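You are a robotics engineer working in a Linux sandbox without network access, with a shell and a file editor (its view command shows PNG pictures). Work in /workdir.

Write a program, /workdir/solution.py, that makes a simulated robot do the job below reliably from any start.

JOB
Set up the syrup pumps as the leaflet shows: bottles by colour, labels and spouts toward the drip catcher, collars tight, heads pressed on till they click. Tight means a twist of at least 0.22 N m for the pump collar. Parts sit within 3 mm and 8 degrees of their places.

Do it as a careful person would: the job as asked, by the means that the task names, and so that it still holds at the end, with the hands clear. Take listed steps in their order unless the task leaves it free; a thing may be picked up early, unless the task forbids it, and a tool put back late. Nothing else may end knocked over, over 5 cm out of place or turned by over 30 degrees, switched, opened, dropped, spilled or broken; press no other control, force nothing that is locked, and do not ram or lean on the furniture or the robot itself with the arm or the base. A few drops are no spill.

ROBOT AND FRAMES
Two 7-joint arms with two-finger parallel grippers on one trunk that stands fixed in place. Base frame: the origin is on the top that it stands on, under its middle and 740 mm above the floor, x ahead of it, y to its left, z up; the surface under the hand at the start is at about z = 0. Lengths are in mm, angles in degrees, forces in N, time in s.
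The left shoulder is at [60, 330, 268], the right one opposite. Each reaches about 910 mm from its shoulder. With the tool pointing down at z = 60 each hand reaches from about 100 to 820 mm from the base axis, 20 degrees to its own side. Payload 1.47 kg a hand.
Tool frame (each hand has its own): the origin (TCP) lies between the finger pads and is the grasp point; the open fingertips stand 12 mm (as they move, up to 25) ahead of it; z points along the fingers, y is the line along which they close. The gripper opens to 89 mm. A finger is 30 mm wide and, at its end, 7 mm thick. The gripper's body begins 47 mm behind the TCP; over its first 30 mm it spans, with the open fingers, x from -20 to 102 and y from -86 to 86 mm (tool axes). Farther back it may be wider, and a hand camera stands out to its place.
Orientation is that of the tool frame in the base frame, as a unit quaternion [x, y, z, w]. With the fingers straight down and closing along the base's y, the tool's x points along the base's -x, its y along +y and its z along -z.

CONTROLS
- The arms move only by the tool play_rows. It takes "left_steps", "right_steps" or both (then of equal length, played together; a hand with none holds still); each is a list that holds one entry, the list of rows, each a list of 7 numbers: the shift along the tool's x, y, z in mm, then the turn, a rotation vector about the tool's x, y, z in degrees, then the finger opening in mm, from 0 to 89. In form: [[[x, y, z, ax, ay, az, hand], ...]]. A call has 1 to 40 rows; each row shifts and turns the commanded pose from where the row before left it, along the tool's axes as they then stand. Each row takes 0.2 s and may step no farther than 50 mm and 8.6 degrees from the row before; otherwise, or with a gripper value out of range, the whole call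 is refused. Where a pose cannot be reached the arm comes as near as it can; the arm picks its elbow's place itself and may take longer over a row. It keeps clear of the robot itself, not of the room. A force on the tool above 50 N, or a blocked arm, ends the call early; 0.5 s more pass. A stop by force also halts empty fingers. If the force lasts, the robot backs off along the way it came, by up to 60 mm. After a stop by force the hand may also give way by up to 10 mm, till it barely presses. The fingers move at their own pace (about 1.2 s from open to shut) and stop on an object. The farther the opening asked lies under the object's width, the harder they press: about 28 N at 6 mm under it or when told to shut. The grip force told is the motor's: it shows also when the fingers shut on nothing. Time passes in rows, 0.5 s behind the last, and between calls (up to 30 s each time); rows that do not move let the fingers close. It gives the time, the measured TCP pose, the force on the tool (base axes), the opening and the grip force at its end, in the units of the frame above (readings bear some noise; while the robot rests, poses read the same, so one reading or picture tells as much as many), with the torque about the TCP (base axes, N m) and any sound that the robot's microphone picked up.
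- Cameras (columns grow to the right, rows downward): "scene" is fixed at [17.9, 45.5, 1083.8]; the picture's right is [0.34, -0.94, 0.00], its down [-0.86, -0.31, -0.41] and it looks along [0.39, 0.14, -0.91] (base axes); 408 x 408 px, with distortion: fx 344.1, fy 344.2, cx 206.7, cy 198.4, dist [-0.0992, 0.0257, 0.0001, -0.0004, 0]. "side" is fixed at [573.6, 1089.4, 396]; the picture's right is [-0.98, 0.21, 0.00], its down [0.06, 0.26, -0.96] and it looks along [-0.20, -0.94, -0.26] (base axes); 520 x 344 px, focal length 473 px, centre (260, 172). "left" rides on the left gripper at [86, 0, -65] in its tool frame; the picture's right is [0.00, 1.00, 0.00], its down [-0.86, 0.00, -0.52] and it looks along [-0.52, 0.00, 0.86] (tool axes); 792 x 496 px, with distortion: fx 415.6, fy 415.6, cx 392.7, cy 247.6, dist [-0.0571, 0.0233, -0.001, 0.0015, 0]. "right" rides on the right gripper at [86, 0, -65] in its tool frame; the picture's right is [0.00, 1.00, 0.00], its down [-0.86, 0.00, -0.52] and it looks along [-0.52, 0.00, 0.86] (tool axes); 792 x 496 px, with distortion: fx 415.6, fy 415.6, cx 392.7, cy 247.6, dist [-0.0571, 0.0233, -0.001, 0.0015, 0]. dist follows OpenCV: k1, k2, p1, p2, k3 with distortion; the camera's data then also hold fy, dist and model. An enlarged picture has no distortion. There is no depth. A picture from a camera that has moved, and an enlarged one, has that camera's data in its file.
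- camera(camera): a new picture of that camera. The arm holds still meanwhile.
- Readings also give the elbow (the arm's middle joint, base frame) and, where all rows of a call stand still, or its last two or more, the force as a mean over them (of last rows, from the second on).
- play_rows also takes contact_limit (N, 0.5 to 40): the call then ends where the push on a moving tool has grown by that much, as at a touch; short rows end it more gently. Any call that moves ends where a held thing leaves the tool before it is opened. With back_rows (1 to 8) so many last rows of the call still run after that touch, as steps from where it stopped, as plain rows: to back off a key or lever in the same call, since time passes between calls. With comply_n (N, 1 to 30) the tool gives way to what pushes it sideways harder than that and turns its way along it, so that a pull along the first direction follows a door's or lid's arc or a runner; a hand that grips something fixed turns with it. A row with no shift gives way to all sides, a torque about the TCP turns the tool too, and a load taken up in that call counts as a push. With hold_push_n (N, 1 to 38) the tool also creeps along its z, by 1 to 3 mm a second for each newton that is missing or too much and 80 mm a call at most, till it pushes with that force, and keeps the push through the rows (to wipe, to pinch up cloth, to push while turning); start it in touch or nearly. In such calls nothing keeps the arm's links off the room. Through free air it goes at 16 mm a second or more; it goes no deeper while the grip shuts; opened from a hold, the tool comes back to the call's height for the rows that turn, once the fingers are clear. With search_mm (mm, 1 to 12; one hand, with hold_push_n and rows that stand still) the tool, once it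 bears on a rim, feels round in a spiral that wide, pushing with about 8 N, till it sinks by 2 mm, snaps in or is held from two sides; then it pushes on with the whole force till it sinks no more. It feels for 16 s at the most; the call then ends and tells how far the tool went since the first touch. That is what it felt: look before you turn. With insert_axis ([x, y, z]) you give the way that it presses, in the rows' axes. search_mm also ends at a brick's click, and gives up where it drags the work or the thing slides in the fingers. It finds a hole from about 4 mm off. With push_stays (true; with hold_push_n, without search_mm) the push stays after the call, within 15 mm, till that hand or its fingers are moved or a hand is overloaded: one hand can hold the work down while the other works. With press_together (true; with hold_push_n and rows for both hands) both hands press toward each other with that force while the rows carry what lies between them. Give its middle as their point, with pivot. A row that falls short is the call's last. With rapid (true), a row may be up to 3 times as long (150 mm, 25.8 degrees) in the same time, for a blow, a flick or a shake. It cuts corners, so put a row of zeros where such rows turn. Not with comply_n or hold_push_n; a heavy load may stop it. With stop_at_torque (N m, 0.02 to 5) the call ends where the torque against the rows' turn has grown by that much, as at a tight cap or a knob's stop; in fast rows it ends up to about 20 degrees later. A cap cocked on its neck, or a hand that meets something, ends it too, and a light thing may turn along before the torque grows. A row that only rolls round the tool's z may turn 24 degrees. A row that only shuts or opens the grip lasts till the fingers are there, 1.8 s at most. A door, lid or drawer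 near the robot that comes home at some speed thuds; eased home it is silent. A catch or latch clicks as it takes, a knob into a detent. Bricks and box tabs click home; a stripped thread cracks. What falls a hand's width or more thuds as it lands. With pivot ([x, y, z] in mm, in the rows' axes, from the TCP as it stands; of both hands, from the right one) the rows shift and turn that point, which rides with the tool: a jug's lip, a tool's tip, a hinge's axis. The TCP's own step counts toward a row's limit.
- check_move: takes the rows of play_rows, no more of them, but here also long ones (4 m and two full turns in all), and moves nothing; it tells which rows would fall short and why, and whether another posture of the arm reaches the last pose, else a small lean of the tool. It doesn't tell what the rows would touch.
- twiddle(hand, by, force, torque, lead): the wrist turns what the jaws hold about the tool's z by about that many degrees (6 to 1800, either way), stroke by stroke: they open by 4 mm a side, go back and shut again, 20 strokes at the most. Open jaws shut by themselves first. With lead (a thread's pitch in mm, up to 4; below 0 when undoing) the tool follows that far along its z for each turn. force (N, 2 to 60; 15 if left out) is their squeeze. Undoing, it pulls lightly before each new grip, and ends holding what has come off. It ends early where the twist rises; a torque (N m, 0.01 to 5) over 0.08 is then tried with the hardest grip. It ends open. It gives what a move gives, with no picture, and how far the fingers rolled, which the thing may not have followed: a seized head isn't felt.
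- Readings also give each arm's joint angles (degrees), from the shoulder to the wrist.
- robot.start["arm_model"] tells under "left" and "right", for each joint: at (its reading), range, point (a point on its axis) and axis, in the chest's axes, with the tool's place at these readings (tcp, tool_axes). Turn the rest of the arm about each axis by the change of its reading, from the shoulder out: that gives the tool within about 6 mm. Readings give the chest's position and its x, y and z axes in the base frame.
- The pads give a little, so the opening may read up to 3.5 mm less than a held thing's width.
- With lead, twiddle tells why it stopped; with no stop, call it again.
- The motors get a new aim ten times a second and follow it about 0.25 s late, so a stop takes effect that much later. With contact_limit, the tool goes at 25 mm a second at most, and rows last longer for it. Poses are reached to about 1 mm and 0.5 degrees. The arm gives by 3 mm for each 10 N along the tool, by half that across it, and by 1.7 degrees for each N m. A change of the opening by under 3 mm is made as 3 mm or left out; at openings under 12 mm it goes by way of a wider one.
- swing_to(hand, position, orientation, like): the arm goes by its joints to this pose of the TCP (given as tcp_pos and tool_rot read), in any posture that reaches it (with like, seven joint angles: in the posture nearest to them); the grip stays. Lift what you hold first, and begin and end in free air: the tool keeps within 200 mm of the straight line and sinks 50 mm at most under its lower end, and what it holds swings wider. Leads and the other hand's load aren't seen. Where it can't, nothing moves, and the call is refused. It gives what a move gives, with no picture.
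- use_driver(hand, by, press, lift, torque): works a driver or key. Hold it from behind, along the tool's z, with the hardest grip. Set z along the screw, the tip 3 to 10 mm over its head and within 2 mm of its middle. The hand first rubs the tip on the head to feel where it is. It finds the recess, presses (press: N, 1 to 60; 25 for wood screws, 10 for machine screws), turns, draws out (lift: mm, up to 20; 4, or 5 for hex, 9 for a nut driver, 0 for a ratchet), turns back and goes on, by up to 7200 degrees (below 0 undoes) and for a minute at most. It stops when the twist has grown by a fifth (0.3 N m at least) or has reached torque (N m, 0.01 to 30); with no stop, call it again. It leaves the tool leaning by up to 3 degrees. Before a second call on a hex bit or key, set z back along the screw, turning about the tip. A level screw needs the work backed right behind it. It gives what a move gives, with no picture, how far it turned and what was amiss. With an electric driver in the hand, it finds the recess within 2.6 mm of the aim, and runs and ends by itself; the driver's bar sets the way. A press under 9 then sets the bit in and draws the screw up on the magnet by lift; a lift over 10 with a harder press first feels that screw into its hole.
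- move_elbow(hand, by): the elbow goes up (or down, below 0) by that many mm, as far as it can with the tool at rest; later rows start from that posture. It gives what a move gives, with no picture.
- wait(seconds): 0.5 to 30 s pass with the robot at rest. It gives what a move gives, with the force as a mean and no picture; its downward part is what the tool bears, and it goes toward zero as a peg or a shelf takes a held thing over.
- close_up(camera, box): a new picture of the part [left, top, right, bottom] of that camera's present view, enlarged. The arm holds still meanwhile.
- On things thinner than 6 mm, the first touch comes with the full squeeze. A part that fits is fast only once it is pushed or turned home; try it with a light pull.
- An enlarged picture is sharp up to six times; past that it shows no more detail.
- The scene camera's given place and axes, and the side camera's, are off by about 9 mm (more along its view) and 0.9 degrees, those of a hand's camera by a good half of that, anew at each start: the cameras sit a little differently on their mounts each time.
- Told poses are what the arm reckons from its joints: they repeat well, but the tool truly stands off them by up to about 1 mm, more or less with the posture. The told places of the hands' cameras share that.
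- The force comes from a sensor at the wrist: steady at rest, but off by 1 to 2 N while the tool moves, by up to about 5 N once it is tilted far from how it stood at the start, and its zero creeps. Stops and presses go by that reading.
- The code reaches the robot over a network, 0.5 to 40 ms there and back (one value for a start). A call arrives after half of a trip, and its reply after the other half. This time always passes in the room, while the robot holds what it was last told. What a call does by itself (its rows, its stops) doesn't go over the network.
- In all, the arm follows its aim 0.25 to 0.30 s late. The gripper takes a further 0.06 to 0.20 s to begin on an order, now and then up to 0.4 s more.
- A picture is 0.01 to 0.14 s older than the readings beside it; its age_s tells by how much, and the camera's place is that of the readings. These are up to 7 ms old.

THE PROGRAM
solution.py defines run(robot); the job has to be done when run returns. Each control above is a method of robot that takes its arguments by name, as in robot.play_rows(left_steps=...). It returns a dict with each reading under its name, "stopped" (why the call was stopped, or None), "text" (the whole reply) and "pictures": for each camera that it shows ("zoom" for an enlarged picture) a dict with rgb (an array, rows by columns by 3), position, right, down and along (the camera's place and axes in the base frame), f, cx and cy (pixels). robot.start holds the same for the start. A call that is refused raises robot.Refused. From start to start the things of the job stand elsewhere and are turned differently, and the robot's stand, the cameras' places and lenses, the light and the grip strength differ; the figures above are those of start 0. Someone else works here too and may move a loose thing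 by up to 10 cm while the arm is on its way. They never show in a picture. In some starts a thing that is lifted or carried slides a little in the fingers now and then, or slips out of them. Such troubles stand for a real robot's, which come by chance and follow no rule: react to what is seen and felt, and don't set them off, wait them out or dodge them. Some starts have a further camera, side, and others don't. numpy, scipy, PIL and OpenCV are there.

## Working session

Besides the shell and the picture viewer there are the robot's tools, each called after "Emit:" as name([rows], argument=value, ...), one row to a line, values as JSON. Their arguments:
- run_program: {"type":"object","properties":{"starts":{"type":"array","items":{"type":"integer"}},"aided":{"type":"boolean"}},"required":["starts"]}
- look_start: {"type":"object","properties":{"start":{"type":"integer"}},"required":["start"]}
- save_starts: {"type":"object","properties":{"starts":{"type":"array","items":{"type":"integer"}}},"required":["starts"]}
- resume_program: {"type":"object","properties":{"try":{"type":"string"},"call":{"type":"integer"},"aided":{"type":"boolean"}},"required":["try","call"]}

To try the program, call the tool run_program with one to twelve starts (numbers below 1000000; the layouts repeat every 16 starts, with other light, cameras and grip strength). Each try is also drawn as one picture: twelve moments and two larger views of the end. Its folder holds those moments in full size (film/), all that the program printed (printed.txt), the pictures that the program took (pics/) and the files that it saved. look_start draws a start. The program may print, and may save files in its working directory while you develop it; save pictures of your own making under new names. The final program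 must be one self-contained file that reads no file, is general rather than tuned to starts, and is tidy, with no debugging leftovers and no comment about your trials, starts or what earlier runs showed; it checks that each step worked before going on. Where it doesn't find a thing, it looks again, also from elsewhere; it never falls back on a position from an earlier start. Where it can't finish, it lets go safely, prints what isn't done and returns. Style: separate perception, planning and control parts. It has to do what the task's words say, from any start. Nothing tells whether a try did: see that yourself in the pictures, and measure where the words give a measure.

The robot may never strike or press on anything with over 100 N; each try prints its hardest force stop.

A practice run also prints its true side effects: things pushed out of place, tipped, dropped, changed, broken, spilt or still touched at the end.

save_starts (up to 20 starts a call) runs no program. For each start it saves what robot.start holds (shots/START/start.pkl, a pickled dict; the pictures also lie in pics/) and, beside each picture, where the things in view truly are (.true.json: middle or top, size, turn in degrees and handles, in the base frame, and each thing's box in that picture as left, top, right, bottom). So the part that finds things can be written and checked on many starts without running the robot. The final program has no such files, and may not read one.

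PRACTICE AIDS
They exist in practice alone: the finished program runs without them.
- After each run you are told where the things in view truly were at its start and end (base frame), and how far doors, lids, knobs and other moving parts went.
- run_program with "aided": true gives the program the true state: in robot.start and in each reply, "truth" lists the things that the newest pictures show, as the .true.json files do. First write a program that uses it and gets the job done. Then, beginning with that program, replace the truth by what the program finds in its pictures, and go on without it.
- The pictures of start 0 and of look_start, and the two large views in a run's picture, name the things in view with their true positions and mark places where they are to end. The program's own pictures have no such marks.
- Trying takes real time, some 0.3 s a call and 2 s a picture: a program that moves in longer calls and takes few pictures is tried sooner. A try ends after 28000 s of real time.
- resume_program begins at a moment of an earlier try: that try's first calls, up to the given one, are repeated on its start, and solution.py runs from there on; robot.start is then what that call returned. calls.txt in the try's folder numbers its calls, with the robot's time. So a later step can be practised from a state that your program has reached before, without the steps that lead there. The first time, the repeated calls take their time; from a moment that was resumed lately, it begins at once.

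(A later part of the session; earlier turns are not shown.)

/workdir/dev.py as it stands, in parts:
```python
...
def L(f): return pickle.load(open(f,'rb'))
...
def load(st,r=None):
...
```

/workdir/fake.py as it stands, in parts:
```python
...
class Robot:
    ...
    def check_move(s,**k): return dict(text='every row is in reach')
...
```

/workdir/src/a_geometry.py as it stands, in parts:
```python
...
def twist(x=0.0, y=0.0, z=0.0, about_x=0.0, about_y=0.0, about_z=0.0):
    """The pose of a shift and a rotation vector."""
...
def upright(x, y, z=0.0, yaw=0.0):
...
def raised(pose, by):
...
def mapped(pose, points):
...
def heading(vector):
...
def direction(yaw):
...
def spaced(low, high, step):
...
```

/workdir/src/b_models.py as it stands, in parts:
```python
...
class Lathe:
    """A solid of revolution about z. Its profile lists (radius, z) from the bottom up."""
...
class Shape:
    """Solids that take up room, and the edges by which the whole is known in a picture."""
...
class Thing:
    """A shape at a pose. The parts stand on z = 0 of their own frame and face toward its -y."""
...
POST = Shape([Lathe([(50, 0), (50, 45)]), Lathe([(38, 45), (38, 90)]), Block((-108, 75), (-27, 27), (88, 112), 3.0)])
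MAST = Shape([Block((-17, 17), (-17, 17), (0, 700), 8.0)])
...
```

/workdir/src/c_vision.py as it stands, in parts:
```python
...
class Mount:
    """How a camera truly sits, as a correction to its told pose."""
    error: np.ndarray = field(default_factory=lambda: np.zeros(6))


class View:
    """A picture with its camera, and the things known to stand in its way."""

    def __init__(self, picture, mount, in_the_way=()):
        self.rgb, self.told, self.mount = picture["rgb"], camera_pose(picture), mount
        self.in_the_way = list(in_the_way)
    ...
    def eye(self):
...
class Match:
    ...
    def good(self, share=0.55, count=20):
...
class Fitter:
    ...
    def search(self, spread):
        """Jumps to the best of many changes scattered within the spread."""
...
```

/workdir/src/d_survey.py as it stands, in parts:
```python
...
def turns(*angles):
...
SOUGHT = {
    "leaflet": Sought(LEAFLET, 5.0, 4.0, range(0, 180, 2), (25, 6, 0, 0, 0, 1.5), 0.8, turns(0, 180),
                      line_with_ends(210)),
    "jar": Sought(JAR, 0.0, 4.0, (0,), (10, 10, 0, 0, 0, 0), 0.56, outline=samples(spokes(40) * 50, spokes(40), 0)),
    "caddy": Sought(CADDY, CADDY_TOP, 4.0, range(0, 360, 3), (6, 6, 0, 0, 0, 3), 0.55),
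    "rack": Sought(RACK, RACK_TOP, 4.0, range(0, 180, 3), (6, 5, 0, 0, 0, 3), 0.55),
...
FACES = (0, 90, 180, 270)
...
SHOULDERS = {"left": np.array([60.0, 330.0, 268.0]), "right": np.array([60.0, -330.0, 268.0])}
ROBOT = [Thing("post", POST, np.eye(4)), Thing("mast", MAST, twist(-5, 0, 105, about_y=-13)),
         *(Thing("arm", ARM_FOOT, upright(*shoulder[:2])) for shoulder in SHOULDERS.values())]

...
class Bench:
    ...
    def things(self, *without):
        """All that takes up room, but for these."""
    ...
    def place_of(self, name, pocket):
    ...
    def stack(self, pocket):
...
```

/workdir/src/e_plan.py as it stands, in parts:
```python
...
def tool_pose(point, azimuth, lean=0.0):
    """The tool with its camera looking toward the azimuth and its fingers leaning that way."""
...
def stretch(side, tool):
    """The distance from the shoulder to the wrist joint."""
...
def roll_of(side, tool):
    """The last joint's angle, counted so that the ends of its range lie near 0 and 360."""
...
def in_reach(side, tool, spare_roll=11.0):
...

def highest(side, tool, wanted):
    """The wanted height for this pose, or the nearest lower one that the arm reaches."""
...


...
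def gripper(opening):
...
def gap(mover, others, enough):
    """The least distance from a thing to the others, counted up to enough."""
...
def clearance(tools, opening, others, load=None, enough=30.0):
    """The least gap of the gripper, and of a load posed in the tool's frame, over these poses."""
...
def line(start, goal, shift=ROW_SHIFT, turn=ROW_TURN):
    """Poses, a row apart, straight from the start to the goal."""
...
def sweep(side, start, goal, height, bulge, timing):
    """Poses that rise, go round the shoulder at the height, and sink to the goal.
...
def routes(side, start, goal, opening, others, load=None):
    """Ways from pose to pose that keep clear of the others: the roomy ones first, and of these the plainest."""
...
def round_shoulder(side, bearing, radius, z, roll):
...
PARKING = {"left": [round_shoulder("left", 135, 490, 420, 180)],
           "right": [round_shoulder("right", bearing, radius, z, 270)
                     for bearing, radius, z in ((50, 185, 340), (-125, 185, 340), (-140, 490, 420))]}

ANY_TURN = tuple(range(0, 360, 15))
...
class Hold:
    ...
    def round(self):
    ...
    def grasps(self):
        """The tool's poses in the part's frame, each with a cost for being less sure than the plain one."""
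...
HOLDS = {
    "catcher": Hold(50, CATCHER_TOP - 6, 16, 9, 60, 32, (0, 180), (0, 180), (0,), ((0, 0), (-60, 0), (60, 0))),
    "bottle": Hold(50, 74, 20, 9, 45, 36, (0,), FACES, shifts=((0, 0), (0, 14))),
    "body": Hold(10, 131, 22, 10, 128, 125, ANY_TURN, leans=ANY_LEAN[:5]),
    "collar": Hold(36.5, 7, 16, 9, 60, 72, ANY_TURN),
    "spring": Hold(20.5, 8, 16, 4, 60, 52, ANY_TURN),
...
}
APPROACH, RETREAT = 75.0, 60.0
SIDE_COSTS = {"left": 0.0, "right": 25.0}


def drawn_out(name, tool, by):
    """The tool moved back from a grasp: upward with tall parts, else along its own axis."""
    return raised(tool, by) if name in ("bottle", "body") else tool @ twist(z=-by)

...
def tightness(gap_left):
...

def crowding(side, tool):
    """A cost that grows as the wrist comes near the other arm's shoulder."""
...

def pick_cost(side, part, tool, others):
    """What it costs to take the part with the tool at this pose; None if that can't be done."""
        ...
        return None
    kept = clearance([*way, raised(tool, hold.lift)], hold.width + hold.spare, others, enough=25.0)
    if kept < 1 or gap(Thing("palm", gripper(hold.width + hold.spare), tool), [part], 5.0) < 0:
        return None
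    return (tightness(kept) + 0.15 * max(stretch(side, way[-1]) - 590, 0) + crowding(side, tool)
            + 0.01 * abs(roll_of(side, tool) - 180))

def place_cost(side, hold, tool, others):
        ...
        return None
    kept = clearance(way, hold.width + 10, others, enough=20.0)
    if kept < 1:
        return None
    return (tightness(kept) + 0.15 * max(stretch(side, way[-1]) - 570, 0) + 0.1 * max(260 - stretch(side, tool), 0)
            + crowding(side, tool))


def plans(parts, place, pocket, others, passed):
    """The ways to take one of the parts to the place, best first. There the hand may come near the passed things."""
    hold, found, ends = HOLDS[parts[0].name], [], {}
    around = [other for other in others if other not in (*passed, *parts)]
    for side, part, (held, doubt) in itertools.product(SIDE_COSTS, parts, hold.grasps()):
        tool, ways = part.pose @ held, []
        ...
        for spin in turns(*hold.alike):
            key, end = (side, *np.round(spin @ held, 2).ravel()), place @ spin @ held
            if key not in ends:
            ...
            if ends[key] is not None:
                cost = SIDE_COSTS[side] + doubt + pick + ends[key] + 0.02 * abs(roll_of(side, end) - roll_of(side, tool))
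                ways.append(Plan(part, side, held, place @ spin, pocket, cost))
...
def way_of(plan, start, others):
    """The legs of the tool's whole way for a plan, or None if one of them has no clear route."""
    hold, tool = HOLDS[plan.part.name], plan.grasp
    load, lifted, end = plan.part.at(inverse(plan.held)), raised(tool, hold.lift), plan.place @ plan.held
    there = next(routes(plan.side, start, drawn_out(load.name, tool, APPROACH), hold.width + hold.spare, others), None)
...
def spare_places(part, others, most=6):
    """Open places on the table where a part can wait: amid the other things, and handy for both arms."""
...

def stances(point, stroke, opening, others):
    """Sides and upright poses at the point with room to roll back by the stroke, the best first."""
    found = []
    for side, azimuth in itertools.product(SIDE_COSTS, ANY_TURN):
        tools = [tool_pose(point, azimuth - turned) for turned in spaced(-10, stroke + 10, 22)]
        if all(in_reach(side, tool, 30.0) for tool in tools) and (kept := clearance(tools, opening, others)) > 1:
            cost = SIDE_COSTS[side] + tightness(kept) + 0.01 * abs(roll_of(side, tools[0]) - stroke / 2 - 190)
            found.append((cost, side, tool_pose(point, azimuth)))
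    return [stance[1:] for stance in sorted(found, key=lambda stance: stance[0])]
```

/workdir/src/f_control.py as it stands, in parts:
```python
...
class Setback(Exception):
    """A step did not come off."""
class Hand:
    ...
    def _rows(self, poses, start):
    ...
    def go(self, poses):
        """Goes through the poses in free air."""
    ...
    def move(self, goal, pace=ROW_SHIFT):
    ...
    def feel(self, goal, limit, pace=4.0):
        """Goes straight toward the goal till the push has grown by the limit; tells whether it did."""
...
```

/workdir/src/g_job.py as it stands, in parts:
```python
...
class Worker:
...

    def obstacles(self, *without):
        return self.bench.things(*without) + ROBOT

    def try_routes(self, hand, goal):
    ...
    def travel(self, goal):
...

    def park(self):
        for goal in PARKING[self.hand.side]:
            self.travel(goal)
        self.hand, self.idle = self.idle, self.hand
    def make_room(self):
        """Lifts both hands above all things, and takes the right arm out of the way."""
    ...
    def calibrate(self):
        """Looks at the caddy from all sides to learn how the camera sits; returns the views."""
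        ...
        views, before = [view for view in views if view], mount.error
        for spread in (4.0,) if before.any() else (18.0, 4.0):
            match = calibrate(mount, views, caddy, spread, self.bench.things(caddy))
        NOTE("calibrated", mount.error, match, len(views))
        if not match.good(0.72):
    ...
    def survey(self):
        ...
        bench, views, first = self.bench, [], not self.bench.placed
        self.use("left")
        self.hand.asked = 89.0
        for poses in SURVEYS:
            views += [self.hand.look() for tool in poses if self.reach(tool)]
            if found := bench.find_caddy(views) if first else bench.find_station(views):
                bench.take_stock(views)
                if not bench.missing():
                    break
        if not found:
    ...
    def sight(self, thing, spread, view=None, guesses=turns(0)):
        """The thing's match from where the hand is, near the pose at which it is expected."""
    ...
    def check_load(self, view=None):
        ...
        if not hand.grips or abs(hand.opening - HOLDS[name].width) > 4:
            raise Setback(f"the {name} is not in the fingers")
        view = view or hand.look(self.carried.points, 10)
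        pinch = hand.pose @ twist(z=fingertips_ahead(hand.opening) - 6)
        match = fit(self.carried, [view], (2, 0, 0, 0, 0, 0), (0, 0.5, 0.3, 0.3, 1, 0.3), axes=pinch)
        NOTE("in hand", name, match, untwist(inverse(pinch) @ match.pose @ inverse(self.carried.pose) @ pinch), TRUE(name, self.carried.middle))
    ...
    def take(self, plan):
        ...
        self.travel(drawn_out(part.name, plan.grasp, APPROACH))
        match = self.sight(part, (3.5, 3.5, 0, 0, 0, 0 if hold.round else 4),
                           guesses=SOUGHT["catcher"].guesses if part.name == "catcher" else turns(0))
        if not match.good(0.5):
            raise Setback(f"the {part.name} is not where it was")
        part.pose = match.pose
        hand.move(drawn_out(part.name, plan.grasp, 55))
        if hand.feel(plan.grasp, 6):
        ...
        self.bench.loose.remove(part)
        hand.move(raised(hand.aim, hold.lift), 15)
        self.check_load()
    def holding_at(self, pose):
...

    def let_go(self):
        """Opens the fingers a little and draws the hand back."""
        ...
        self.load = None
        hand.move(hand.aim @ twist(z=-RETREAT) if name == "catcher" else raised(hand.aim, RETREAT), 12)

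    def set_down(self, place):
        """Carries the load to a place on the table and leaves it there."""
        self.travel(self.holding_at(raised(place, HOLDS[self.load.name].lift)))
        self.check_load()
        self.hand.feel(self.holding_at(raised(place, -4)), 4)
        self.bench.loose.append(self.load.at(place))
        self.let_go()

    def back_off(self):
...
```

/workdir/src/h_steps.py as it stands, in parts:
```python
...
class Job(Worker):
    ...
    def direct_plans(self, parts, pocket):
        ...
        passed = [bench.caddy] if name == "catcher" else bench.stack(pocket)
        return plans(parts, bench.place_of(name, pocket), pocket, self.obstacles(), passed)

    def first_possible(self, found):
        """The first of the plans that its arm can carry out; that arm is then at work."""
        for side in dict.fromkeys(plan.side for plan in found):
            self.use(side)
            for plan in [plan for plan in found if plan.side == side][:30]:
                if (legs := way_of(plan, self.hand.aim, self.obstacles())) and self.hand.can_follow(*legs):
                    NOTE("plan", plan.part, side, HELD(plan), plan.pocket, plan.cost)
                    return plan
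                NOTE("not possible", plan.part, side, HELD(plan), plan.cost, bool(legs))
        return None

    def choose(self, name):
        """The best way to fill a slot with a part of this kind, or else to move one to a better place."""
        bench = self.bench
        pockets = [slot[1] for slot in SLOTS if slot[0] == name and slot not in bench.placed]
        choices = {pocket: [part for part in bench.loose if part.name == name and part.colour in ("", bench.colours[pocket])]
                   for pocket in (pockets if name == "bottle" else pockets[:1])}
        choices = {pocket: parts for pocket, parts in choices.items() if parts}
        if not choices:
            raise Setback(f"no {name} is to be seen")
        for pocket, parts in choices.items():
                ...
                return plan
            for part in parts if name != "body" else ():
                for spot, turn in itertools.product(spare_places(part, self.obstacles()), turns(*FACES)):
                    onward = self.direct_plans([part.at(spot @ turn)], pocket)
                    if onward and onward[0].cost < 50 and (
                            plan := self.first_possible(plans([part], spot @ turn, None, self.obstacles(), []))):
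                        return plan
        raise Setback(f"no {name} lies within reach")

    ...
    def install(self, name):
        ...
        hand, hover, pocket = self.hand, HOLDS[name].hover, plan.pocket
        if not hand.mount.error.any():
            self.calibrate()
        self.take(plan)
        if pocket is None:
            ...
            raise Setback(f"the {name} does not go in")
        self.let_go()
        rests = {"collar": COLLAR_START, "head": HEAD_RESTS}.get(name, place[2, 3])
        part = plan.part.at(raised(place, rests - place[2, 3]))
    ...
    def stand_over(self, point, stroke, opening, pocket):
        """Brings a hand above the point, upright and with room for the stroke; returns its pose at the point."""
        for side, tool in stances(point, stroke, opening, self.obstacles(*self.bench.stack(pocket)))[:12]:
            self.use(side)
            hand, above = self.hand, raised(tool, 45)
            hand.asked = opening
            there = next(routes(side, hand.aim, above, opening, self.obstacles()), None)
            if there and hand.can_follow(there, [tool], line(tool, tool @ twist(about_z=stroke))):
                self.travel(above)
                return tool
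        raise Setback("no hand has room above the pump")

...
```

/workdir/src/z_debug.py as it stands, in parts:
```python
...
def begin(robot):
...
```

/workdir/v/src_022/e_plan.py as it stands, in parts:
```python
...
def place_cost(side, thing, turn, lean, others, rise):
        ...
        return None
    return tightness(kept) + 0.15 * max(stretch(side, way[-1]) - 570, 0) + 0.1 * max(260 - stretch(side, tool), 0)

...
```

```bash
cd /workdir
python3 build.py dev && python3 -m pyflakes solution.py 2>/dev/null | head
```

```text
2005 lines
```

Emit:
run_program(starts=[18,26], aided=true)

```text
start 18: the program ran to its end; ended at 417 s after 294 calls; force stops 0; side effects: none; picture: runs/023_start18/film.png
truly, at the start (base frame, mm): syrup caddy middle [219.0, 241.0, 17.0], turned -123.0 degrees; drip catcher middle [255.0, -184.0, 9.0], turned -135.0 degrees; syrup bottle middle [380.0, 426.0, 64.0], turned -163.0 degrees; pump body middle [690.0, 282.0, 99.0], turned -149.0 degrees; pump spring middle [397.0, 0.0, 12.0], turned -7.0 degrees; syrup bottle middle [288.0, 499.0, 64.0], turned -95.0 degrees; pump body middle [634.0, 249.0, 99.0], turned -149.0 degrees; pump spring middle [129.0, 70.0, 12.0], turned -123.0 degrees; syrup bottle middle [393.0, 135.0, 64.0], turned -131.0 degrees; pump body middle [578.0, 216.0, 99.0], turned -149.0 degrees; pump spring middle [317.0, 16.0, 12.0], turned 115.0 degrees; pump collar middle [345.0, 67.0, 10.0], turned 28.0 degrees; pump collar middle [103.0, 7.0, 10.0], turned 37.0 degrees; pump collar middle [58.0, -113.0, 10.0], turned -155.0 degrees; pump head middle [249.0, -76.0, 14.0], turned -112.0 degrees; pump head middle [154.0, -106.0, 14.0], turned -130.0 degrees
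truly, at the end (base frame, mm): syrup caddy middle [219.0, 241.0, 17.0], turned -123.0 degrees; drip catcher middle [255.0, -184.0, 9.0], turned -135.0 degrees; syrup bottle middle [380.0, 426.0, 64.0], turned -163.0 degrees; pump body middle [690.0, 282.0, 99.0], turned -149.0 degrees; pump spring middle [397.0, 0.0, 12.0], turned -7.0 degrees; syrup bottle middle [288.0, 499.0, 64.0], turned -95.0 degrees; pump body middle [634.0, 249.0, 99.0], turned -149.0 degrees; pump spring middle [129.0, 70.0, 12.0], turned -123.0 degrees; syrup bottle middle [393.0, 135.0, 64.0], turned -131.0 degrees; pump body middle [578.0, 216.0, 99.0], turned -149.0 degrees; pump spring middle [317.0, 16.0, 12.0], turned 115.0 degrees; pump collar middle [345.0, 67.0, 10.0], turned 28.0 degrees; pump collar middle [103.0, 7.0, 10.0], turned 37.0 degrees; pump collar middle [58.0, -113.0, 10.0], turned -155.0 degrees; pump head middle [249.0, -76.0, 14.0], turned -112.0 degrees; pump head middle [154.0, -106.0, 14.0], turned -130.0 degrees
Setback: no catcher lies within reach.
Setback: no catcher lies within reach.
Setback: no catcher lies within reach.
Not done: 22 ('install', 'catcher')

start 26: the program ran to its end; ended at 1180 s after 658 calls; force stops 0; side effects: none; picture: runs/023_start26/film.png
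truly, at the start (base frame, mm): syrup caddy middle [377.0, 132.0, 17.0], turned -33.0 degrees; drip catcher middle [280.0, -139.0, 9.0], turned -134.0 degrees; syrup bottle middle [513.0, 486.0, 64.0], turned 128.0 degrees; pump body middle [687.0, 292.0, 99.0], turned -146.0 degrees; pump spring middle [83.0, 99.0, 12.0], turned -81.0 degrees; syrup bottle middle [523.0, 380.0, 64.0], turned -145.0 degrees; pump body middle [632.0, 256.0, 99.0], turned -146.0 degrees; pump spring middle [212.0, 4.0, 12.0], turned -140.0 degrees; syrup bottle middle [432.0, 414.0, 64.0], turned -131.0 degrees; pump body middle [578.0, 220.0, 99.0], turned -146.0 degrees; pump spring middle [272.0, -249.0, 12.0], turned -138.0 degrees; pump collar middle [152.0, -26.0, 10.0], turned -151.0 degrees; pump collar middle [170.0, 59.0, 10.0], turned 180.0 degrees; pump collar middle [101.0, 17.0, 10.0], turned -134.0 degrees; pump head middle [260.0, 39.0, 14.0], turned -137.0 degrees; pump head middle [172.0, -130.0, 14.0], turned 55.0 degrees
truly, at the end (base frame, mm): syrup caddy middle [377.0, 132.0, 17.0], turned -33.0 degrees; drip catcher middle [355.0, 100.0, 17.0], turned -33.0 degrees; syrup bottle middle [324.0, 205.0, 74.0], turned -33.0 degrees; pump body middle [466.0, 112.0, 108.0], turned -166.0 degrees; pump spring middle [323.0, 204.0, 157.0], turned -28.0 degrees; syrup bottle middle [395.0, 159.0, 74.0], turned -33.0 degrees; pump body middle [396.0, 159.0, 108.0], turned -169.0 degrees; pump spring middle [396.0, 159.0, 157.0], turned -98.0 degrees; syrup bottle middle [465.0, 112.0, 74.0], turned -31.0 degrees; pump body middle [323.0, 204.0, 108.0], turned -153.0 degrees; pump spring middle [466.0, 112.0, 157.0], turned -96.0 degrees; pump collar middle [324.0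, 205.0, 135.0], turned -117.0 degrees; pump collar middle [395.0, 159.0, 135.0], turned -148.0 degrees; pump collar middle [465.0, 112.0, 135.0], turned -129.0 degrees; pump head middle [385.0, 143.0, 184.0], turned -34.0 degrees; pump head middle [312.0, 188.0, 185.0], turned -33.0 degrees
Setback: the caddy does not show clearly.
Setback: the caddy does not show clearly.
Setback: the caddy does not show clearly.
Not done: 2 ('install', 'head')
```

```bash
cd /workdir && python3 lg.py 23 18 | grep -E "cannot|possible|plan|SETBACK|refused|no route" | head -14 | cut -c1-330; echo; python3 lg.py 23 26 | grep -E "cannot|possible|SETBACK|refused|no route|calibrated|station" | cut -c1-260 | awk 'NR<=4 || NR%4==0' | head -30; grep swing runs/023*/log.txt | cut -c1-200
```

```text
v94 cannot 25 [205. 240 197.] right hand would fall short: row 21, 22, 23, 24, 25 (row 21: the arm would meet the other arm; short by 15.0 mm and .0 degrees; no clear posture reaches the last pose from here; it does with the tool turned by [8.0, 13.0
v94 not possible <catcher [255. -185. 0] 45> right t180 l0 [0 0 32.] 40.12 True
v95 cannot 23 [238. 288. 197.] right hand would fall short: row 19, 20, 21, 22, 23 (row 19: the arm would meet the other arm; short by 44.0 mm and 1.0 degrees; no clear posture reaches the last pose from here; it does with the tool turned by [8.0, 13
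v95 not possible <catcher [255. -185. 0] 45> right t180 l0 [60 0 32.] 92.82 True
v95 SETBACK no catcher lies within reach
v192 cannot 25 [205. 239. 197.] right hand would fall short: row 21, 22, 23, 24, 25 (row 21: the arm would meet the other arm; short by 16.0 mm and .0 degrees; no clear posture reaches the last pose from here; it does with the tool turned by [8.0, 13
v192 not possible <catcher [255. -185. 0] 45> right t180 l0 [0 0 32.] 40.05 True
v193 cannot 23 [238. 289. 197.] right hand would fall short: row 19, 20, 21, 22, 23 (row 19: the arm would meet the other arm; short by 44.0 mm and 1.0 degrees; no clear posture reaches the last pose from here; it does with the tool turned by [8.0, 1
v193 not possible <catcher [255. -185. 0] 45> right t180 l0 [60 0 32.] 93.26 True
v193 SETBACK no catcher lies within reach
v290 cannot 25 [205. 240 197.] right hand would fall short: row 21, 22, 23, 24, 25 (row 21: the arm would meet the other arm; short by 17.0 mm and .0 degrees; no clear posture reaches the last pose from here; it does with the tool turned by [8.0, 13.
v290 not possible <catcher [255. -185. 0] 45> right t180 l0 [0 0 32.] 40.08 True
v291 cannot 23 [238. 288. 197.] right hand would fall short: row 19, 20, 21, 22, 23 (row 19: the arm would meet the other arm; short by 43.0 mm and 1.0 degrees; no clear posture reaches the last pose from here; it does with the tool turned by [8.0, 1
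v291 not possible <catcher [255. -185. 0] 45> right t180 l0 [60 0 32.] 92.54 True

v77 calibrated [-5.15 -4.9 -6.17 -.07 -.59 -.27] [[375.9 131.9 -.14] yaw -33.17 s.97 n 1817] 6
v263 not possible <collar [100 18. 0] 0> left t180 l12 [4. 0 30] 12.31 False
v263 not possible <collar [100 18. 0] 0> left t-165 l12 [3. 1. 30] 15.39 False
v263 not possible <collar [100 18. 0] 0> left t-165 l24 [7. 2. 31.] 16.63 False
v419 cannot 33 [108. -157. 247.] left hand would fall short: row 12, 13, 14, 15, 16, 17, 18, 19, 20, 21, 22, 23 (row 12: the arm would meet the other arm; short by 39.0 mm and 14.0 degrees; another posture of the arm reaches the last pose)
v421 cannot 33 [100 -167. 322.] left hand would fall short: row 10, 11, 12, 13, 14, 15, 16, 17, 18, 19, 20, 21, 22 (row 10: the arm would meet the other arm; short by 10.0 mm and 2.0 degrees; another posture of the arm reaches the last pose)
v423 cannot 28 [33. -156. 98.] left hand would fall short: row 10, 13, 14, 15, 16, 17, 18, 19, 20, 21, 22, 23, 24, 25, 26, 27, 28 (row 10: the arm would meet the robot's body; short by 16.0 mm and 2.0 degrees; another posture of the arm reaches the l
v425 cannot 31 [41. -191. 107.] left hand would fall short: row 10, 11, 12, 13, 14, 15, 16, 17, 18, 19, 20, 21, 22, 23, 24, 25 (row 10: the arm would meet the other arm; short by 58.0 mm and 7.0 degrees; another posture of the arm reaches the last po
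v427 cannot 31 [35. -202. 163.] left hand would fall short: row 13, 14, 15, 16, 17, 18, 19, 20, 21, 22, 23, 24, 25, 26, 27, 28, 29, 30, 31 (row 13: the arm would meet the other arm; short by 33.0 mm and .0 degrees; another posture of the arm reaches 
v429 cannot 31 [28. -201. 163.] left hand would fall short: row 17, 18, 19, 20, 21, 22, 23, 24, 25, 26, 27, 28, 29, 30, 31 (row 17: the arm would meet the other arm; short by 10.0 mm and .0 degrees; another posture of the arm reaches the last pose)
v431 cannot 27 [74. -155. 121.] left hand would fall short: row 9, 10, 11, 12, 13, 14, 15, 16, 17, 18, 19, 20, 21, 22, 23, 24, 25, 26, 27 (row 9: the arm would meet the other arm; short by 23.0 mm and 1.0 degrees; another posture of the arm reaches t
v519 station [[375.6 131.6 0] yaw -33.05 s.58 n 4100]
v521 not possible <head [32. -207. 0] 178> left t-120 l0 [0 0 34.] 18.69 True
v523 not possible <head [32. -207. 0] 178> left t-120 l12 [-2. -3. 34.] 19.12 True
v525 not possible <head [32. -207. 0] 178> left t-90 l34 [0 -10 36.] 21.01 True
v527 not possible <head [32. -207. 0] 178> left t60 l12 [-2. -3. 34.] 23.33 True
v529 not possible <head [32. -207. 0] 178> left t60 l24 [-4. -6. 36.] 24.37 True
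v531 not possible <head [32. -207. 0] 178> left t120 l24 [4. -6. 36.] 35.80 True
v533 not possible <head [32. -207. 0] 178> left t-60 l24 [4. -6. 36.] 39.93 True
v619 cannot 38 [100 -194. 247.] left hand would fall short: row 18, 19, 20, 21, 22, 23, 24, 25, 26, 27 (row 18: the arm would meet the other arm; short by 63.0 mm and 9.0 degrees; another posture of the arm reaches the last pose)
v621 cannot 39 [23. -190 322.] left hand would fall short: row 19, 20, 21, 22, 23, 24, 25, 26, 27, 28, 29, 30 (row 19: the arm would meet the other arm; short by 73.0 mm and 11.0 degrees; another posture of the arm reaches the last pose)
v623 cannot 39 [52. -175. 247.] left hand would fall short: row 18, 19, 20, 21, 22, 23, 24, 25, 26 (row 18: the arm would meet the other arm; short by 16.0 mm and 1.0 degrees; another posture of the arm reaches the last pose)
v625 cannot 37 [59. -164. 172.] left hand would fall short: row 18, 19, 20, 21, 22, 23, 24, 25, 26 (row 18: the arm would meet the other arm; short by 31.0 mm and .0 degrees; another posture of the arm reaches the last pose)
v627 cannot 29 [32. -207. 212.] left hand would fall short: row 13, 14, 15, 16, 17, 18, 19 (row 13: the arm would meet the other arm; short by 77.0 mm and 6.0 degrees; another posture of the arm reaches the last pose)
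v629 cannot 29 [59. -164. 210] left hand would fall short: row 12, 13, 14, 15, 16, 17, 18, 19 (row 12: the arm would meet the other arm; short by 79.0 mm and .0 degrees; another posture of the arm reaches the last pose)
v631 cannot 38 [33. -170 175.] left hand would fall short: row 19, 20, 21, 22, 23, 24, 25, 26, 27, 28, 29, 30, 31 (row 19: the arm would meet the other arm; short by 61.0 mm and .0 degrees; another posture of the arm reaches the last pose)
v655 calibrated [34.5 -1.12 5.57 -.16 -6.26 13.84] [[375.7 131.5 0] yaw -33.06 s.00 n 0] 4
runs/023_start26/log.txt: #106 138s l 0r {'swing': 1} at [366.6 587.2 399.5] F[ 0.   0.  -0.1] T[0.01 0.01 0.  ] op 54.3/0.1 J[-40, -13, 0, 103, 0, 91, 12] 
runs/023_start26/log.txt: #444 909s r 0r {'swing': 1} at [260.6  16.6 399.4] F[-0.1 -0.4  0.3] T[ 0.05  0.   -0.02] op 88.9/0.1 J[61, -13, -1, 103, 0, 91, 0] 
```

```bash
cd /workdir && cat > x/t30.py <<'E'
def run(robot):
    import re
    job, _ = begin(robot); _JOB[0] = job
    job.make_room(); hand = job.hand; out = []
    def probe(tag, centre, bearing, z, az, lean, far=330, near=40):
        # lean>0: the wrist leans away from the centre
        rot = upright(0,0,0,bearing) @ twist(about_y=lean) @ tool_pose((0,0,0), az)
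        at = lambda d, zz=z: twist(*(np.r_[centre,0] + d*direction(bearing) + UP*zz)) @ rot
        start = at(far)
        if not in_reach('left', start, 25): return
        lead = sweep('left', hand.aim, start, z, 0, (0,1)); lead = lead[(len(lead)-1) % -(-len(lead)//6)::-(-len(lead)//6)]
        ds = np.linspace(far, near, 34)[1:]; poses = lead + [at(d) for d in ds]
        try: r = job.hand.robot.check_move(left_steps=[hand._rows(poses, hand.aim)])['text']
        except Exception as e: SAY('ref', e); return
        m = re.search(r'\(row (\d+): ([^;]*); short by ([\d.]+)', r)
        k = int(m[1]) - 1 - len(lead) if m else None
        if m is None: SAY(tag, bearing, z, az, lean, 'free'); return
        if k < 0: SAY(tag, bearing, z, az, lean, 'lead', m[2]); return
        out.append((tag, at(ds[k]), at(ds[k-1]) if k else start, m[2], float(m[3]), bearing, z, az, lean, ds[k]))
    job.travel(round_shoulder('left', -40, 420, 350, 180))
    for bearing, z, az, lean in itertools.product((45, 75), (30, 120, 220, 330), (0, 90, 180, 270), (0, 24)):
        probe('arm', (60,-330), bearing, z, az, lean)
    for bearing, z, az, lean in itertools.product((-40, 0, 35), (30, 120, 220, 330), (0, 90, 180, 270), (0, 24)):
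        probe('post', (0,0), bearing, z, az, lean, 300, 0)
    job.travel(round_shoulder('left', 0, 420, 350, 180))
    for bearing, z, az, lean in itertools.product((0,), (30, 120, 220), (90, 180, 270), (0, 24, 40)):
        probe('own', (60,330), bearing, z, az, lean, 330, 40)
    pickle.dump(out, open('probe.pkl', 'wb'))
E
python3 build.py dev x/t30.py
```

```text
2033 lines
```

Emit:
run_program(starts=[19], aided=true)

```text
start 19: the program ran to its end; ended at 24 s after 183 calls; force stops 0; side effects: none; picture: runs/024_start19/film.png
truly, at the start (base frame, mm): syrup caddy middle [444.0, 181.0, 17.0], turned -156.0 degrees; drip catcher middle [325.0, -113.0, 9.0], turned -135.0 degrees; syrup bottle middle [410.0, 453.0, 64.0], turned -5.0 degrees; pump body middle [719.0, 392.0, 99.0], turned -137.0 degrees; pump spring middle [186.0, 228.0, 12.0], turned 21.0 degrees; syrup bottle middle [715.0, 598.0, 64.0], turned -125.0 degrees; pump body middle [671.0, 348.0, 99.0], turned -137.0 degrees; pump spring middle [302.0, 250.0, 12.0], turned 72.0 degrees; syrup bottle middle [509.0, 386.0, 64.0], turned -48.0 degrees; pump body middle [623.0, 304.0, 99.0], turned -137.0 degrees; pump spring middle [35.0, 163.0, 12.0], turned -126.0 degrees; pump collar middle [195.0, 127.0, 10.0], turned 101.0 degrees; pump collar middle [100.0, 133.0, 10.0], turned -39.0 degrees; pump collar middle [116.0, 55.0, 10.0], turned -85.0 degrees; pump head middle [282.0, 43.0, 14.0], turned -151.0 degrees; pump head middle [204.0, -38.0, 14.0], turned -170.0 degrees
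truly, at the end (base frame, mm): syrup caddy middle [444.0, 181.0, 17.0], turned -156.0 degrees; drip catcher middle [325.0, -113.0, 9.0], turned -135.0 degrees; syrup bottle middle [410.0, 453.0, 64.0], turned -5.0 degrees; pump body middle [719.0, 392.0, 99.0], turned -137.0 degrees; pump spring middle [186.0, 228.0, 12.0], turned 21.0 degrees; syrup bottle middle [715.0, 598.0, 64.0], turned -125.0 degrees; pump body middle [671.0, 348.0, 99.0], turned -137.0 degrees; pump spring middle [302.0, 250.0, 12.0], turned 72.0 degrees; syrup bottle middle [509.0, 386.0, 64.0], turned -48.0 degrees; pump body middle [623.0, 304.0, 99.0], turned -137.0 degrees; pump spring middle [35.0, 163.0, 12.0], turned -126.0 degrees; pump collar middle [195.0, 127.0, 10.0], turned 101.0 degrees; pump collar middle [100.0, 133.0, 10.0], turned -39.0 degrees; pump collar middle [116.0, 55.0, 10.0], turned -85.0 degrees; pump head middle [282.0, 43.0, 14.0], turned -151.0 degrees; pump head middle [204.0, -38.0, 14.0], turned -170.0 degrees
```

```bash
cd /workdir && grep -cE "lead|free|ref" runs/024*/log.txt; python3 - <<'E'
from dev import *
import collections
P=L(glob.glob('runs/024*/probe.pkl')[0]); T=collections.defaultdict(dict)
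for tag,p,q,why,short,b,z,az,lean,d in P: T[tag,b,az,lean][z]=f"{d+short:.0f}{'A' if 'other' in why else 'B' if 'body' in why else 'J' if 'joint' in why else '?'}"
row=''
for k,v in sorted(T.items()):
    row+=f'{k[0]} b{k[1]} az{k[2]} l{k[3]}: '+' '.join(v.get(z,'-') for z in (30,120,220,330))+(' | ' if not row else '')
    if row.count(':')==2: print(row); row=''
print(row,set(p[3] for p in P))
E
```

```text
16
arm b45 az0 l0: 178B 184A 219A 136A | arm b45 az0 l24: 132B 188A 152A 136A
arm b45 az90 l0: 164A 176A 206A 146A | arm b45 az90 l24: 135B 122B 175A 78A
arm b45 az180 l0: 164A 179A 170A 136A | arm b45 az180 l24: 86B 130A 132A 136A
arm b75 az0 l0: 181A 199A 254A 190A | arm b75 az0 l24: 127B 198A 205A 155A
arm b75 az90 l0: 181A 196A 230A 198A | arm b75 az90 l24: 126B 161A 194A 186A
arm b75 az180 l0: 181A 189A 207B 160B | arm b75 az180 l24: 80B 145B 162A 155A
arm b75 az270 l0: 180A 183A 230A 198A | arm b75 az270 l24: 178J 162A 194A 186A
own b0 az90 l0: 181J 159B 152B - | own b0 az90 l24: 140B 129B 113B -
own b0 az90 l40: 131B 120B 117B - | own b0 az180 l0: 189B 125B 114B -
own b0 az180 l24: 101B 82B 79B - | own b0 az180 l40: 84B 75B 58B -
own b0 az270 l0: 197B 160B 158B - | own b0 az270 l24: 140B 129B 124B -
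own b0 az270 l40: 131B 120B 119B - | post b-40 az0 l0: 132B 107B 252A -
post b-40 az0 l24: 75B 55B 228A - | post b-40 az90 l0: 118B 88B 276A -
post b-40 az90 l24: 108B 67B 248A - | post b-40 az180 l0: 73B 55B 252A -
post b-40 az180 l24: 47B 14B 228A - | post b-40 az270 l0: 118B 88B 51B -
post b-40 az270 l24: 108B 67B 44B - | post b0 az0 l0: 125B 101B 75B 46B
post b0 az0 l24: 74B 50B 25B - | post b0 az90 l0: 118B 84B 60B 30B
post b0 az90 l24: 108B 65B 38B 11B | post b0 az180 l0: 73B 48B 24B -
post b0 az180 l24: 47B 7B - - | post b0 az270 l0: 118B 84B 60B 30B
post b0 az270 l24: 109B 65B 38B 10B | post b35 az0 l0: 130B 106B 72B -
post b35 az0 l24: 75B 55B - - | post b35 az90 l0: 118B 88B 52B 15B
post b35 az90 l24: 108B 66B 43B - | post b35 az180 l0: 73B 53B 27B -
post b35 az180 l24: 47B 12B - - | post b35 az270 l24: 108B 66B 43B -
 {'joint 4 at its end (1 is at the shoulder)', 'joint 1, 2 at its end (1 is at the shoulder)', "the arm would meet the robot's body", 'the arm would meet the other arm'}
```

```bash
cd /workdir && python3 - <<'E'
from dev import *
P=L(glob.glob('runs/024*/probe.pkl')[0]); R=[]
for tag,p,q,why,short,b,z,az,lean,d in P:
    if tag=='post' and 'other' not in why: continue
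    p=twist(*direction(b)*short)@p; c=SHOULDERS['left' if tag=='own' else 'right']; W=mapped(p,(0,0,-247))
    g=Thing('g',gripper(50),p).points; g=g[mapped(inverse(p),g)[:,2]>-160]; dd=length(g[:,:2]-c[:2],axis=1); i=dd.argmin()
    R.append((tag,'A' if 'other' in why else 'B' if 'body' in why else 'J',round(W[2]),round(length(W[:2]-c[:2])),round(heading(W-c)),az,lean,f'g{dd[i]:.0f}@{g[i,2]:.0f}',round(stretch('left',p))))
import itertools
for k,g in itertools.groupby(sorted(R),key=lambda r:r[:3]): print(k,' '.join(f'{r[3]}(b{r[4]} a{r[5]} {r[7]}'+(f' s{r[8]})' if k[0]=='own' else ')') for r in g))
E
```

```text
('arm', 'A', 277) 164(b45 a90 g90@105) 164(b45 a180 g116@180) 180(b75 a270 g106@105) 181(b75 a0 g77@116) 181(b75 a90 g107@105) 181(b75 a180 g133@180)
('arm', 'A', 346) 231(b45 a180 g110@106) 262(b75 a90 g111@190) 263(b75 a270 g112@190) 288(b45 a0 g112@205) 299(b75 a0 g123@205)
('arm', 'A', 367) 176(b45 a90 g102@195) 179(b45 a180 g131@270) 183(b75 a270 g109@195) 184(b45 a0 g80@206) 189(b75 a180 g141@270) 196(b75 a90 g122@195) 199(b75 a0 g96@206)
('arm', 'A', 446) 232(b45 a180 g112@206) 253(b45 a0 g77@305) 263(b75 a180 g142@206) 275(b45 a90 g125@290) 295(b75 a90 g144@290) 295(b75 a270 g144@290) 306(b75 a0 g129@305)
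('arm', 'A', 467) 170(b45 a180 g122@370) 206(b45 a90 g132@295) 219(b45 a0 g115@306) 230(b75 a90 g155@285) 230(b75 a270 g155@295) 254(b75 a0 g150@306)
('arm', 'A', 556) 179(b45 a90 g28@400) 236(b45 a0 g60@415) 236(b45 a180 g116@316) 256(b75 a0 g80@415) 256(b75 a180 g135@316) 286(b75 a90 g135@400) 286(b75 a270 g135@400)
('arm', 'A', 577) 136(b45 a0 g32@416) 136(b45 a180 g88@480) 146(b45 a90 g71@405) 190(b75 a0 g86@416) 198(b75 a90 g124@373) 198(b75 a270 g124@405)
('arm', 'B', 256) 181(b75 a180 g63@16) 187(b45 a180 g68@16) 227(b75 a90 g76@100) 228(b75 a0 g52@115) 232(b45 a0 g56@115) 235(b45 a90 g85@100)
('arm', 'B', 277) 178(b45 a0 g74@116)
('arm', 'B', 346) 223(b45 a90 g72@190) 245(b75 a180 g125@106)
('arm', 'B', 467) 207(b75 a180 g159@370)
('arm', 'B', 577) 160(b75 a180 g112@480)
('arm', 'J', 256) 278(b75 a270 g128@100)
('own', 'B', 219) 243(b0 a180 g64@23 s185) 290(b0 a90 g93@34 s231) 290(b0 a270 g93@34 s231)
('own', 'B', 256) 201(b0 a180 g82@16 s133) 240(b0 a90 g89@100 s172) 240(b0 a270 g89@100 s172)
('own', 'B', 277) 189(b0 a180 g141@180 s113) 197(b0 a270 g123@105 s122)
('own', 'B', 309) 234(b0 a180 g56@113 s198) 279(b0 a90 g82@124 s239) 279(b0 a270 g82@124 s239)
('own', 'B', 346) 183(b0 a180 g65@106 s157) 230(b0 a90 g79@190 s193) 230(b0 a270 g79@190 s193)
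('own', 'B', 367) 125(b0 a180 g77@270 s111) 159(b0 a90 g85@195 s129) 160(b0 a270 g86@195 s130)
('own', 'B', 409) 217(b0 a180 g41@213 s247) 276(b0 a90 g79@224 s289) 278(b0 a270 g81@224 s291)
('own', 'B', 446) 180(b0 a180 g62@206 s236) 213(b0 a90 g62@290 s253) 225(b0 a270 g74@290 s260)
('own', 'B', 467) 114(b0 a180 g66@370 s203) 152(b0 a90 g78@295 s213) 158(b0 a270 g84@295 s215)
('own', 'J', 277) 181(b0 a90 g107@105 s105)
('post', 'A', 446) 226(b32 a0 g140@277) 226(b32 a180 g140@277) 233(b27 a90 g110@288)
('post', 'A', 467) 214(b52 a0 g140@295) 214(b52 a180 g140@295) 215(b45 a90 g110@306)
```

```bash
cd /workdir
python3 - <<'E'
p='src/b_models.py'; s=open(p).read()
s=s.rstrip('\n')+'''
KEPT_FROM_OWN_FOOT = Shape([Lathe([(62, 0), (62, 330)])])
KEPT_FROM_OTHER_ARM = Shape([Lathe([(62, 0), (62, 90), (105, 105), (105, 200), (120, 210), (120, 420), (90, 600)])])
'''
open(p,'w').write(s)
p='src/e_plan.py'; s=open(p).read()
a=s.index('def crowding('); b=s.index('def pick_cost(')
s=s[:a]+s[b:]
s=s.replace('''    return (tightness(kept) + 0.15 * max(stretch(side, way[-1]) - 590, 0) + crowding(side, tool)
            + 0.01 * abs(roll_of(side, tool) - 180))''','''    return tightness(kept) + 0.15 * max(stretch(side, way[-1]) - 590, 0) + 0.01 * abs(roll_of(side, tool) - 180)''')
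s=s.replace('''    return (tightness(kept) + 0.15 * max(stretch(side, way[-1]) - 570, 0) + 0.1 * max(260 - stretch(side, tool), 0)
            + crowding(side, tool))''','''    return tightness(kept) + 0.15 * max(stretch(side, way[-1]) - 570, 0) + 0.1 * max(260 - stretch(side, tool), 0)''')
s=s.replace("clearance([*way, raised(tool, hold.lift)], hold.width","clearance(way, hold.width")
s=s.replace('''def plans(parts, place, pocket, others, passed):
    """The ways to take one of the parts to the place, best first. There the hand may come near the passed things."""
    hold, found, ends = HOLDS[parts[0].name], [], {}
    around = [other for other in others if other not in (*passed, *parts)]
    for side, part, (held, doubt) in itertools.product(SIDE_COSTS, parts, hold.grasps()):''','''def plans(side, parts, place, pocket, others, passed=()):
    """The ways to take one of the parts to the place, best first. There the hand may come near the passed things."""
    hold, found, ends = HOLDS[parts[0].name], [], {}
    around = [other for other in others if other not in (*passed, *parts)]
    for part, (held, doubt) in itertools.product(parts, hold.grasps()):''')
s=s.replace("key, end = (side, *np.round(spin @ held, 2).ravel()), place","key, end = tuple(np.round(spin @ held, 2).ravel()), place")
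s=s.replace("cost = SIDE_COSTS[side] + doubt + pick","cost = doubt + pick").replace('SIDE_COSTS = {"left": 0.0, "right": 25.0}\n','')
s=s.replace("plan.part.at(inverse(plan.held)), raised(tool, hold.lift), plan.place @ plan.held","plan.part.at(inverse(plan.held)), drawn_out(plan.part.name, tool, hold.lift), plan.place @ plan.held")
s=s.replace("(0, 180), (0, 180), (0,), ((0, 0), (-60, 0), (60, 0)))","(0, 180), (0, 180), shifts=((0, 0), (-70, 0), (70, 0)))")
s=s.replace("(-125, 185, 340), (-140, 490, 420)","(-120, 185, 340), (-120, 490, 420)")
a=s.index('def stances(')
s=s[:a]+'''def stances(point, stroke, opening, others):
    """The left hand's upright poses at the point with room to roll back by the stroke, the best first."""
    costs = {}
    for azimuth in ANY_TURN:
        tools = [tool_pose(point, azimuth - turned) for turned in spaced(-10, stroke + 10, 22)]
        if all(in_reach("left", tool, 30.0) for tool in tools) and (kept := clearance(tools, opening, others)) > 1:
            costs[azimuth] = tightness(kept) + 0.01 * abs(roll_of("left", tools[0]) - stroke / 2 - 190)
    return [tool_pose(point, azimuth) for azimuth in sorted(costs, key=costs.get)]

'''
s=s.replace('''def highest(''','''def robot_in_the_way(side):
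    """The parts of the robot from which a hand has to keep away."""
    return [*TRUNK, *(Thing("arm", KEPT_FROM_OWN_FOOT if other == side else KEPT_FROM_OTHER_ARM, upright(*shoulder[:2]))
                      for other, shoulder in SHOULDERS.items())]


def highest(''')
open(p,'w').write(s)
p='src/d_survey.py'; s=open(p).read()
s=s.replace('''ROBOT = [Thing("post", POST, np.eye(4)), Thing("mast", MAST, twist(-5, 0, 105, about_y=-13)),
         *(Thing(''','''TRUNK = [Thing("post", POST, np.eye(4)), Thing("mast", MAST, twist(-5, 0, 105, about_y=-13))]
ROBOT = [*TRUNK, *(Thing(''')
open(p,'w').write(s)
p='src/g_job.py'; s=open(p).read()
s=s.replace('''    def obstacles(self, *without):
        return self.bench.things(*without) + ROBOT
''','''    def obstacles(self, *without, side=None):
        return self.bench.things(*without) + robot_in_the_way(side or self.hand.side)
''')
s=s.replace('''        for spread in (4.0,) if before.any() else (18.0, 4.0):
            match = calibrate(mount, views, caddy, spread, self.bench.things(caddy))
''','''        match = calibrate(mount, views, caddy, 4.0, self.bench.things(caddy))
''')
s=s.replace('''            raise Setback(f"the {name} is not in the fingers")
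''','''            raise Setback(f"the {name} is not in the fingers")
        if not hand.mount.known:
            return
''')
s=s.replace('''        match = self.sight(part, (3.5, 3.5, 0, 0, 0, 0 if hold.round else 4),
                           guesses=SOUGHT["catcher"].guesses if part.name == "catcher" else turns(0))
        if not match.good(0.5):
            raise Setback(f"the {part.name} is not where it was")
        part.pose = match.pose
''','''        if hand.mount.known:
            match = self.sight(part, (3.5, 3.5, 0, 0, 0, 0 if hold.round else 4),
                               guesses=SOUGHT["catcher"].guesses if part.name == "catcher" else turns(0))
            if not match.good(0.5):
                raise Setback(f"the {part.name} is not where it was")
            part.pose = match.pose
''')
s=s.replace("hand.move(raised(hand.aim, hold.lift), 15)","hand.move(drawn_out(part.name, hand.aim, hold.lift), 15)")
s=s.replace('''        hand.move(hand.aim @ twist(z=-RETREAT) if name == "catcher" else raised(hand.aim, RETREAT), 12)''','''        hand.move(hand.aim @ twist(z=-RETREAT) if along_tool else raised(hand.aim, RETREAT), 12)''').replace("def let_go(self):","def let_go(self, along_tool):")
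s=s.replace('''        self.travel(self.holding_at(raised(place, HOLDS[self.load.name].lift)))
        self.check_load()
        self.hand.feel(self.holding_at(raised(place, -4)), 4)
        self.bench.loose.append(self.load.at(place))
        self.let_go()
''','''        name = self.load.name
        self.travel(drawn_out(name, self.holding_at(place), HOLDS[name].lift))
        self.check_load()
        self.hand.feel(drawn_out(name, self.holding_at(place), -4), 4)
        self.bench.loose.append(self.load.at(place))
        self.let_go(name not in TALL)
''')
open(p,'w').write(s)
p='src/e_plan.py'; s=open(p).read()
s=s.replace('if name in ("bottle", "body") else','if name in TALL else').replace('APPROACH, RETREAT =','TALL = ("bottle", "body")\nAPPROACH, RETREAT =')
open(p,'w').write(s)
p='src/c_vision.py'; s=open(p).read()
s=s.replace('''np.zeros(6))


class View''','''np.zeros(6))

    @property
    def known(self):
        return self.error.any()


class View''')
open(p,'w').write(s)
p='src/h_steps.py'; s=open(p).read()
s=s.replace('plans(parts, bench.place_of(name, pocket), pocket, self.obstacles(), passed)','plans("left", parts, bench.place_of(name, pocket), pocket, self.obstacles(side="left"), passed)')
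a=s.index('    def first_possible'); b=s.index('    def choose')
s=s[:a]+'''    def first_possible(self, found):
        """The first of these plans for one arm that it can carry out; that arm is then at work."""
        for plan in found[:30]:
            self.use(plan.side)
            if (legs := way_of(plan, self.hand.aim, self.obstacles())) and self.hand.can_follow(*legs):
                NOTE("plan", plan.part, plan.side, HELD(plan), plan.pocket, plan.cost)
                return plan
            NOTE("not possible", plan.part, plan.side, HELD(plan), plan.cost, bool(legs))
        return None

    def detour(self, part, pocket):
        """A way to move a part to an open place from which the left arm can bring it to its slot."""
        places = (spot @ turn for spot in spare_places(part, self.obstacles()) for turn in turns(*FACES))
        handy = (place for place in places if any(plan.cost < 35 for plan in self.direct_plans([part.at(place)], pocket)))
        for place, side in itertools.product(itertools.islice(handy, 4), SHOULDERS):
            if plan := self.first_possible(plans(side, [part], place, None, self.obstacles(side=side))):
                return plan
        return None

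'''+s[b:]
a=s.index('            for part in parts if name'); b=s.index('        raise Setback(f"no {name} lies')
s=s[:a]+'''            for part in parts if name != "body" else ():
                if plan := self.detour(part, pocket):
                    return plan
'''+s[b:]
s=s.replace('''        if not hand.mount.error.any():
            self.calibrate()
''','').replace("        self.let_go()\n",'        self.let_go(name == "catcher")\n')
s=s.replace('''        for side, tool in stances(point, stroke, opening, self.obstacles(*self.bench.stack(pocket)))[:12]:
            self.use(side)
            hand, above = self.hand, raised(tool, 45)
            hand.asked = opening
            there = next(routes(side, hand.aim, above, opening, self.obstacles()), None)
            if there and hand.can_follow(there, [tool], line(tool, tool @ twist(about_z=stroke))):
                self.travel(above)
''','''        self.use("left")
        hand = self.hand
        hand.asked = opening
        for tool in stances(point, stroke, opening, self.obstacles(*self.bench.stack(pocket))):
            there = next(routes(hand.side, hand.aim, raised(tool, 45), opening, self.obstacles()), None)
            if there and hand.can_follow(there, [tool], line(tool, tool @ twist(about_z=stroke))):
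                hand.go(there)
''').replace("no hand has room above","the hand has no room above")
open(p,'w').write(s)
E
python3 - <<'E'
from x.p2 import *
print([round(gap(Thing('g',gripper(89),PARKING['right'][-1]),[t for t in bench(st).fixtures if t.name=='wall'],900)) for st in range(16)])
print([round(min(gap(Thing('g',gripper(89),round_shoulder('right',b,185,340,270)),[t for t in bench(st).fixtures if t.name=='wall'],900) for b in range(-120,50,10))) for st in range(16)])
E
python3 x/p1.py 2 0 4 12 > v/o1 2>&1 & python3 x/p1.py 10 1 14 9 > v/o2 2>&1; wait; cat v/o1 v/o2 | cut -c1-250
```

```text
[289, 194, 114, 130, 164, 204, 190, 195, 63, 207, 129, 196, 193, 250, 160, 143]
[75, -12, 40, 10, 22, -12, 39, 49, -12, -5, 28, 28, -4, 40, 10, 12]
2 ca34/L34 bo12 bo11 bo12 bo7 bo5 bo11 co9 co7 co12/L12 sp7 sp5 sp8 he5 he9 he4 31s
0 ca13 bo11 bo29/L34 bo4 bo5 bo10 bo9 co6 co12 co8/L12 sp5 sp10 sp2 he4 he10 he16/L12 33s
4 ca4 bo12/L12 bo13 bo4 bo4 bo11/L12 bo11/L12 co2 co8 co8/L12 sp2 sp6 sp8/L12 he2 he5 he4 25s
12 ca4 bo4 bo7 bo13/L12 bo2 bo2 bo2 co8/L12 co8/L12 co8/L12 sp2 sp8/L12 sp14/L24 he2 he3 he6 21s
10 ca4 bo5 bo10 bo6 bo2 bo2 bo7 co2 co3 co11/L12 sp2 sp2 sp3 he3 he4 he27/L34 36s
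1 ca7 bo4 bo2 bo5 bo2 bo2 bo2 co4 co8/L12 co8/L12 sp2 sp2 sp5 he2 he2 he20/L24 40s
14 ca3 bo2 bo3 bo10 bo2 bo2 bo6 co2 co2 co8/L12 sp2 sp2 sp8/L12 he3 he4 he10/L12 28s
9 ca12/L12 bo6 bo14 bo5 bo2 bo7 bo9/L12 co3 co9/L12 co9/L12 sp2 sp7 sp19/L24 he3 he6 he3 25s
```

```bash
cd /workdir && python3 - <<'E'
p='src/e_plan.py'; s=open(p).read()
s=s.replace("((50, 185, 340), (-120, 185, 340), (-120, 490, 420))","((50, 165, 380), (-125, 165, 380), (-125, 490, 420))"); open(p,'w').write(s)
p='src/g_job.py'; s=open(p).read()
s=s.replace('''    def park(self):
''','''    def park(self):
        self.hand.asked = 20.0
'''); open(p,'w').write(s)
E
python3 build.py dev
```

```text
2015 lines
```

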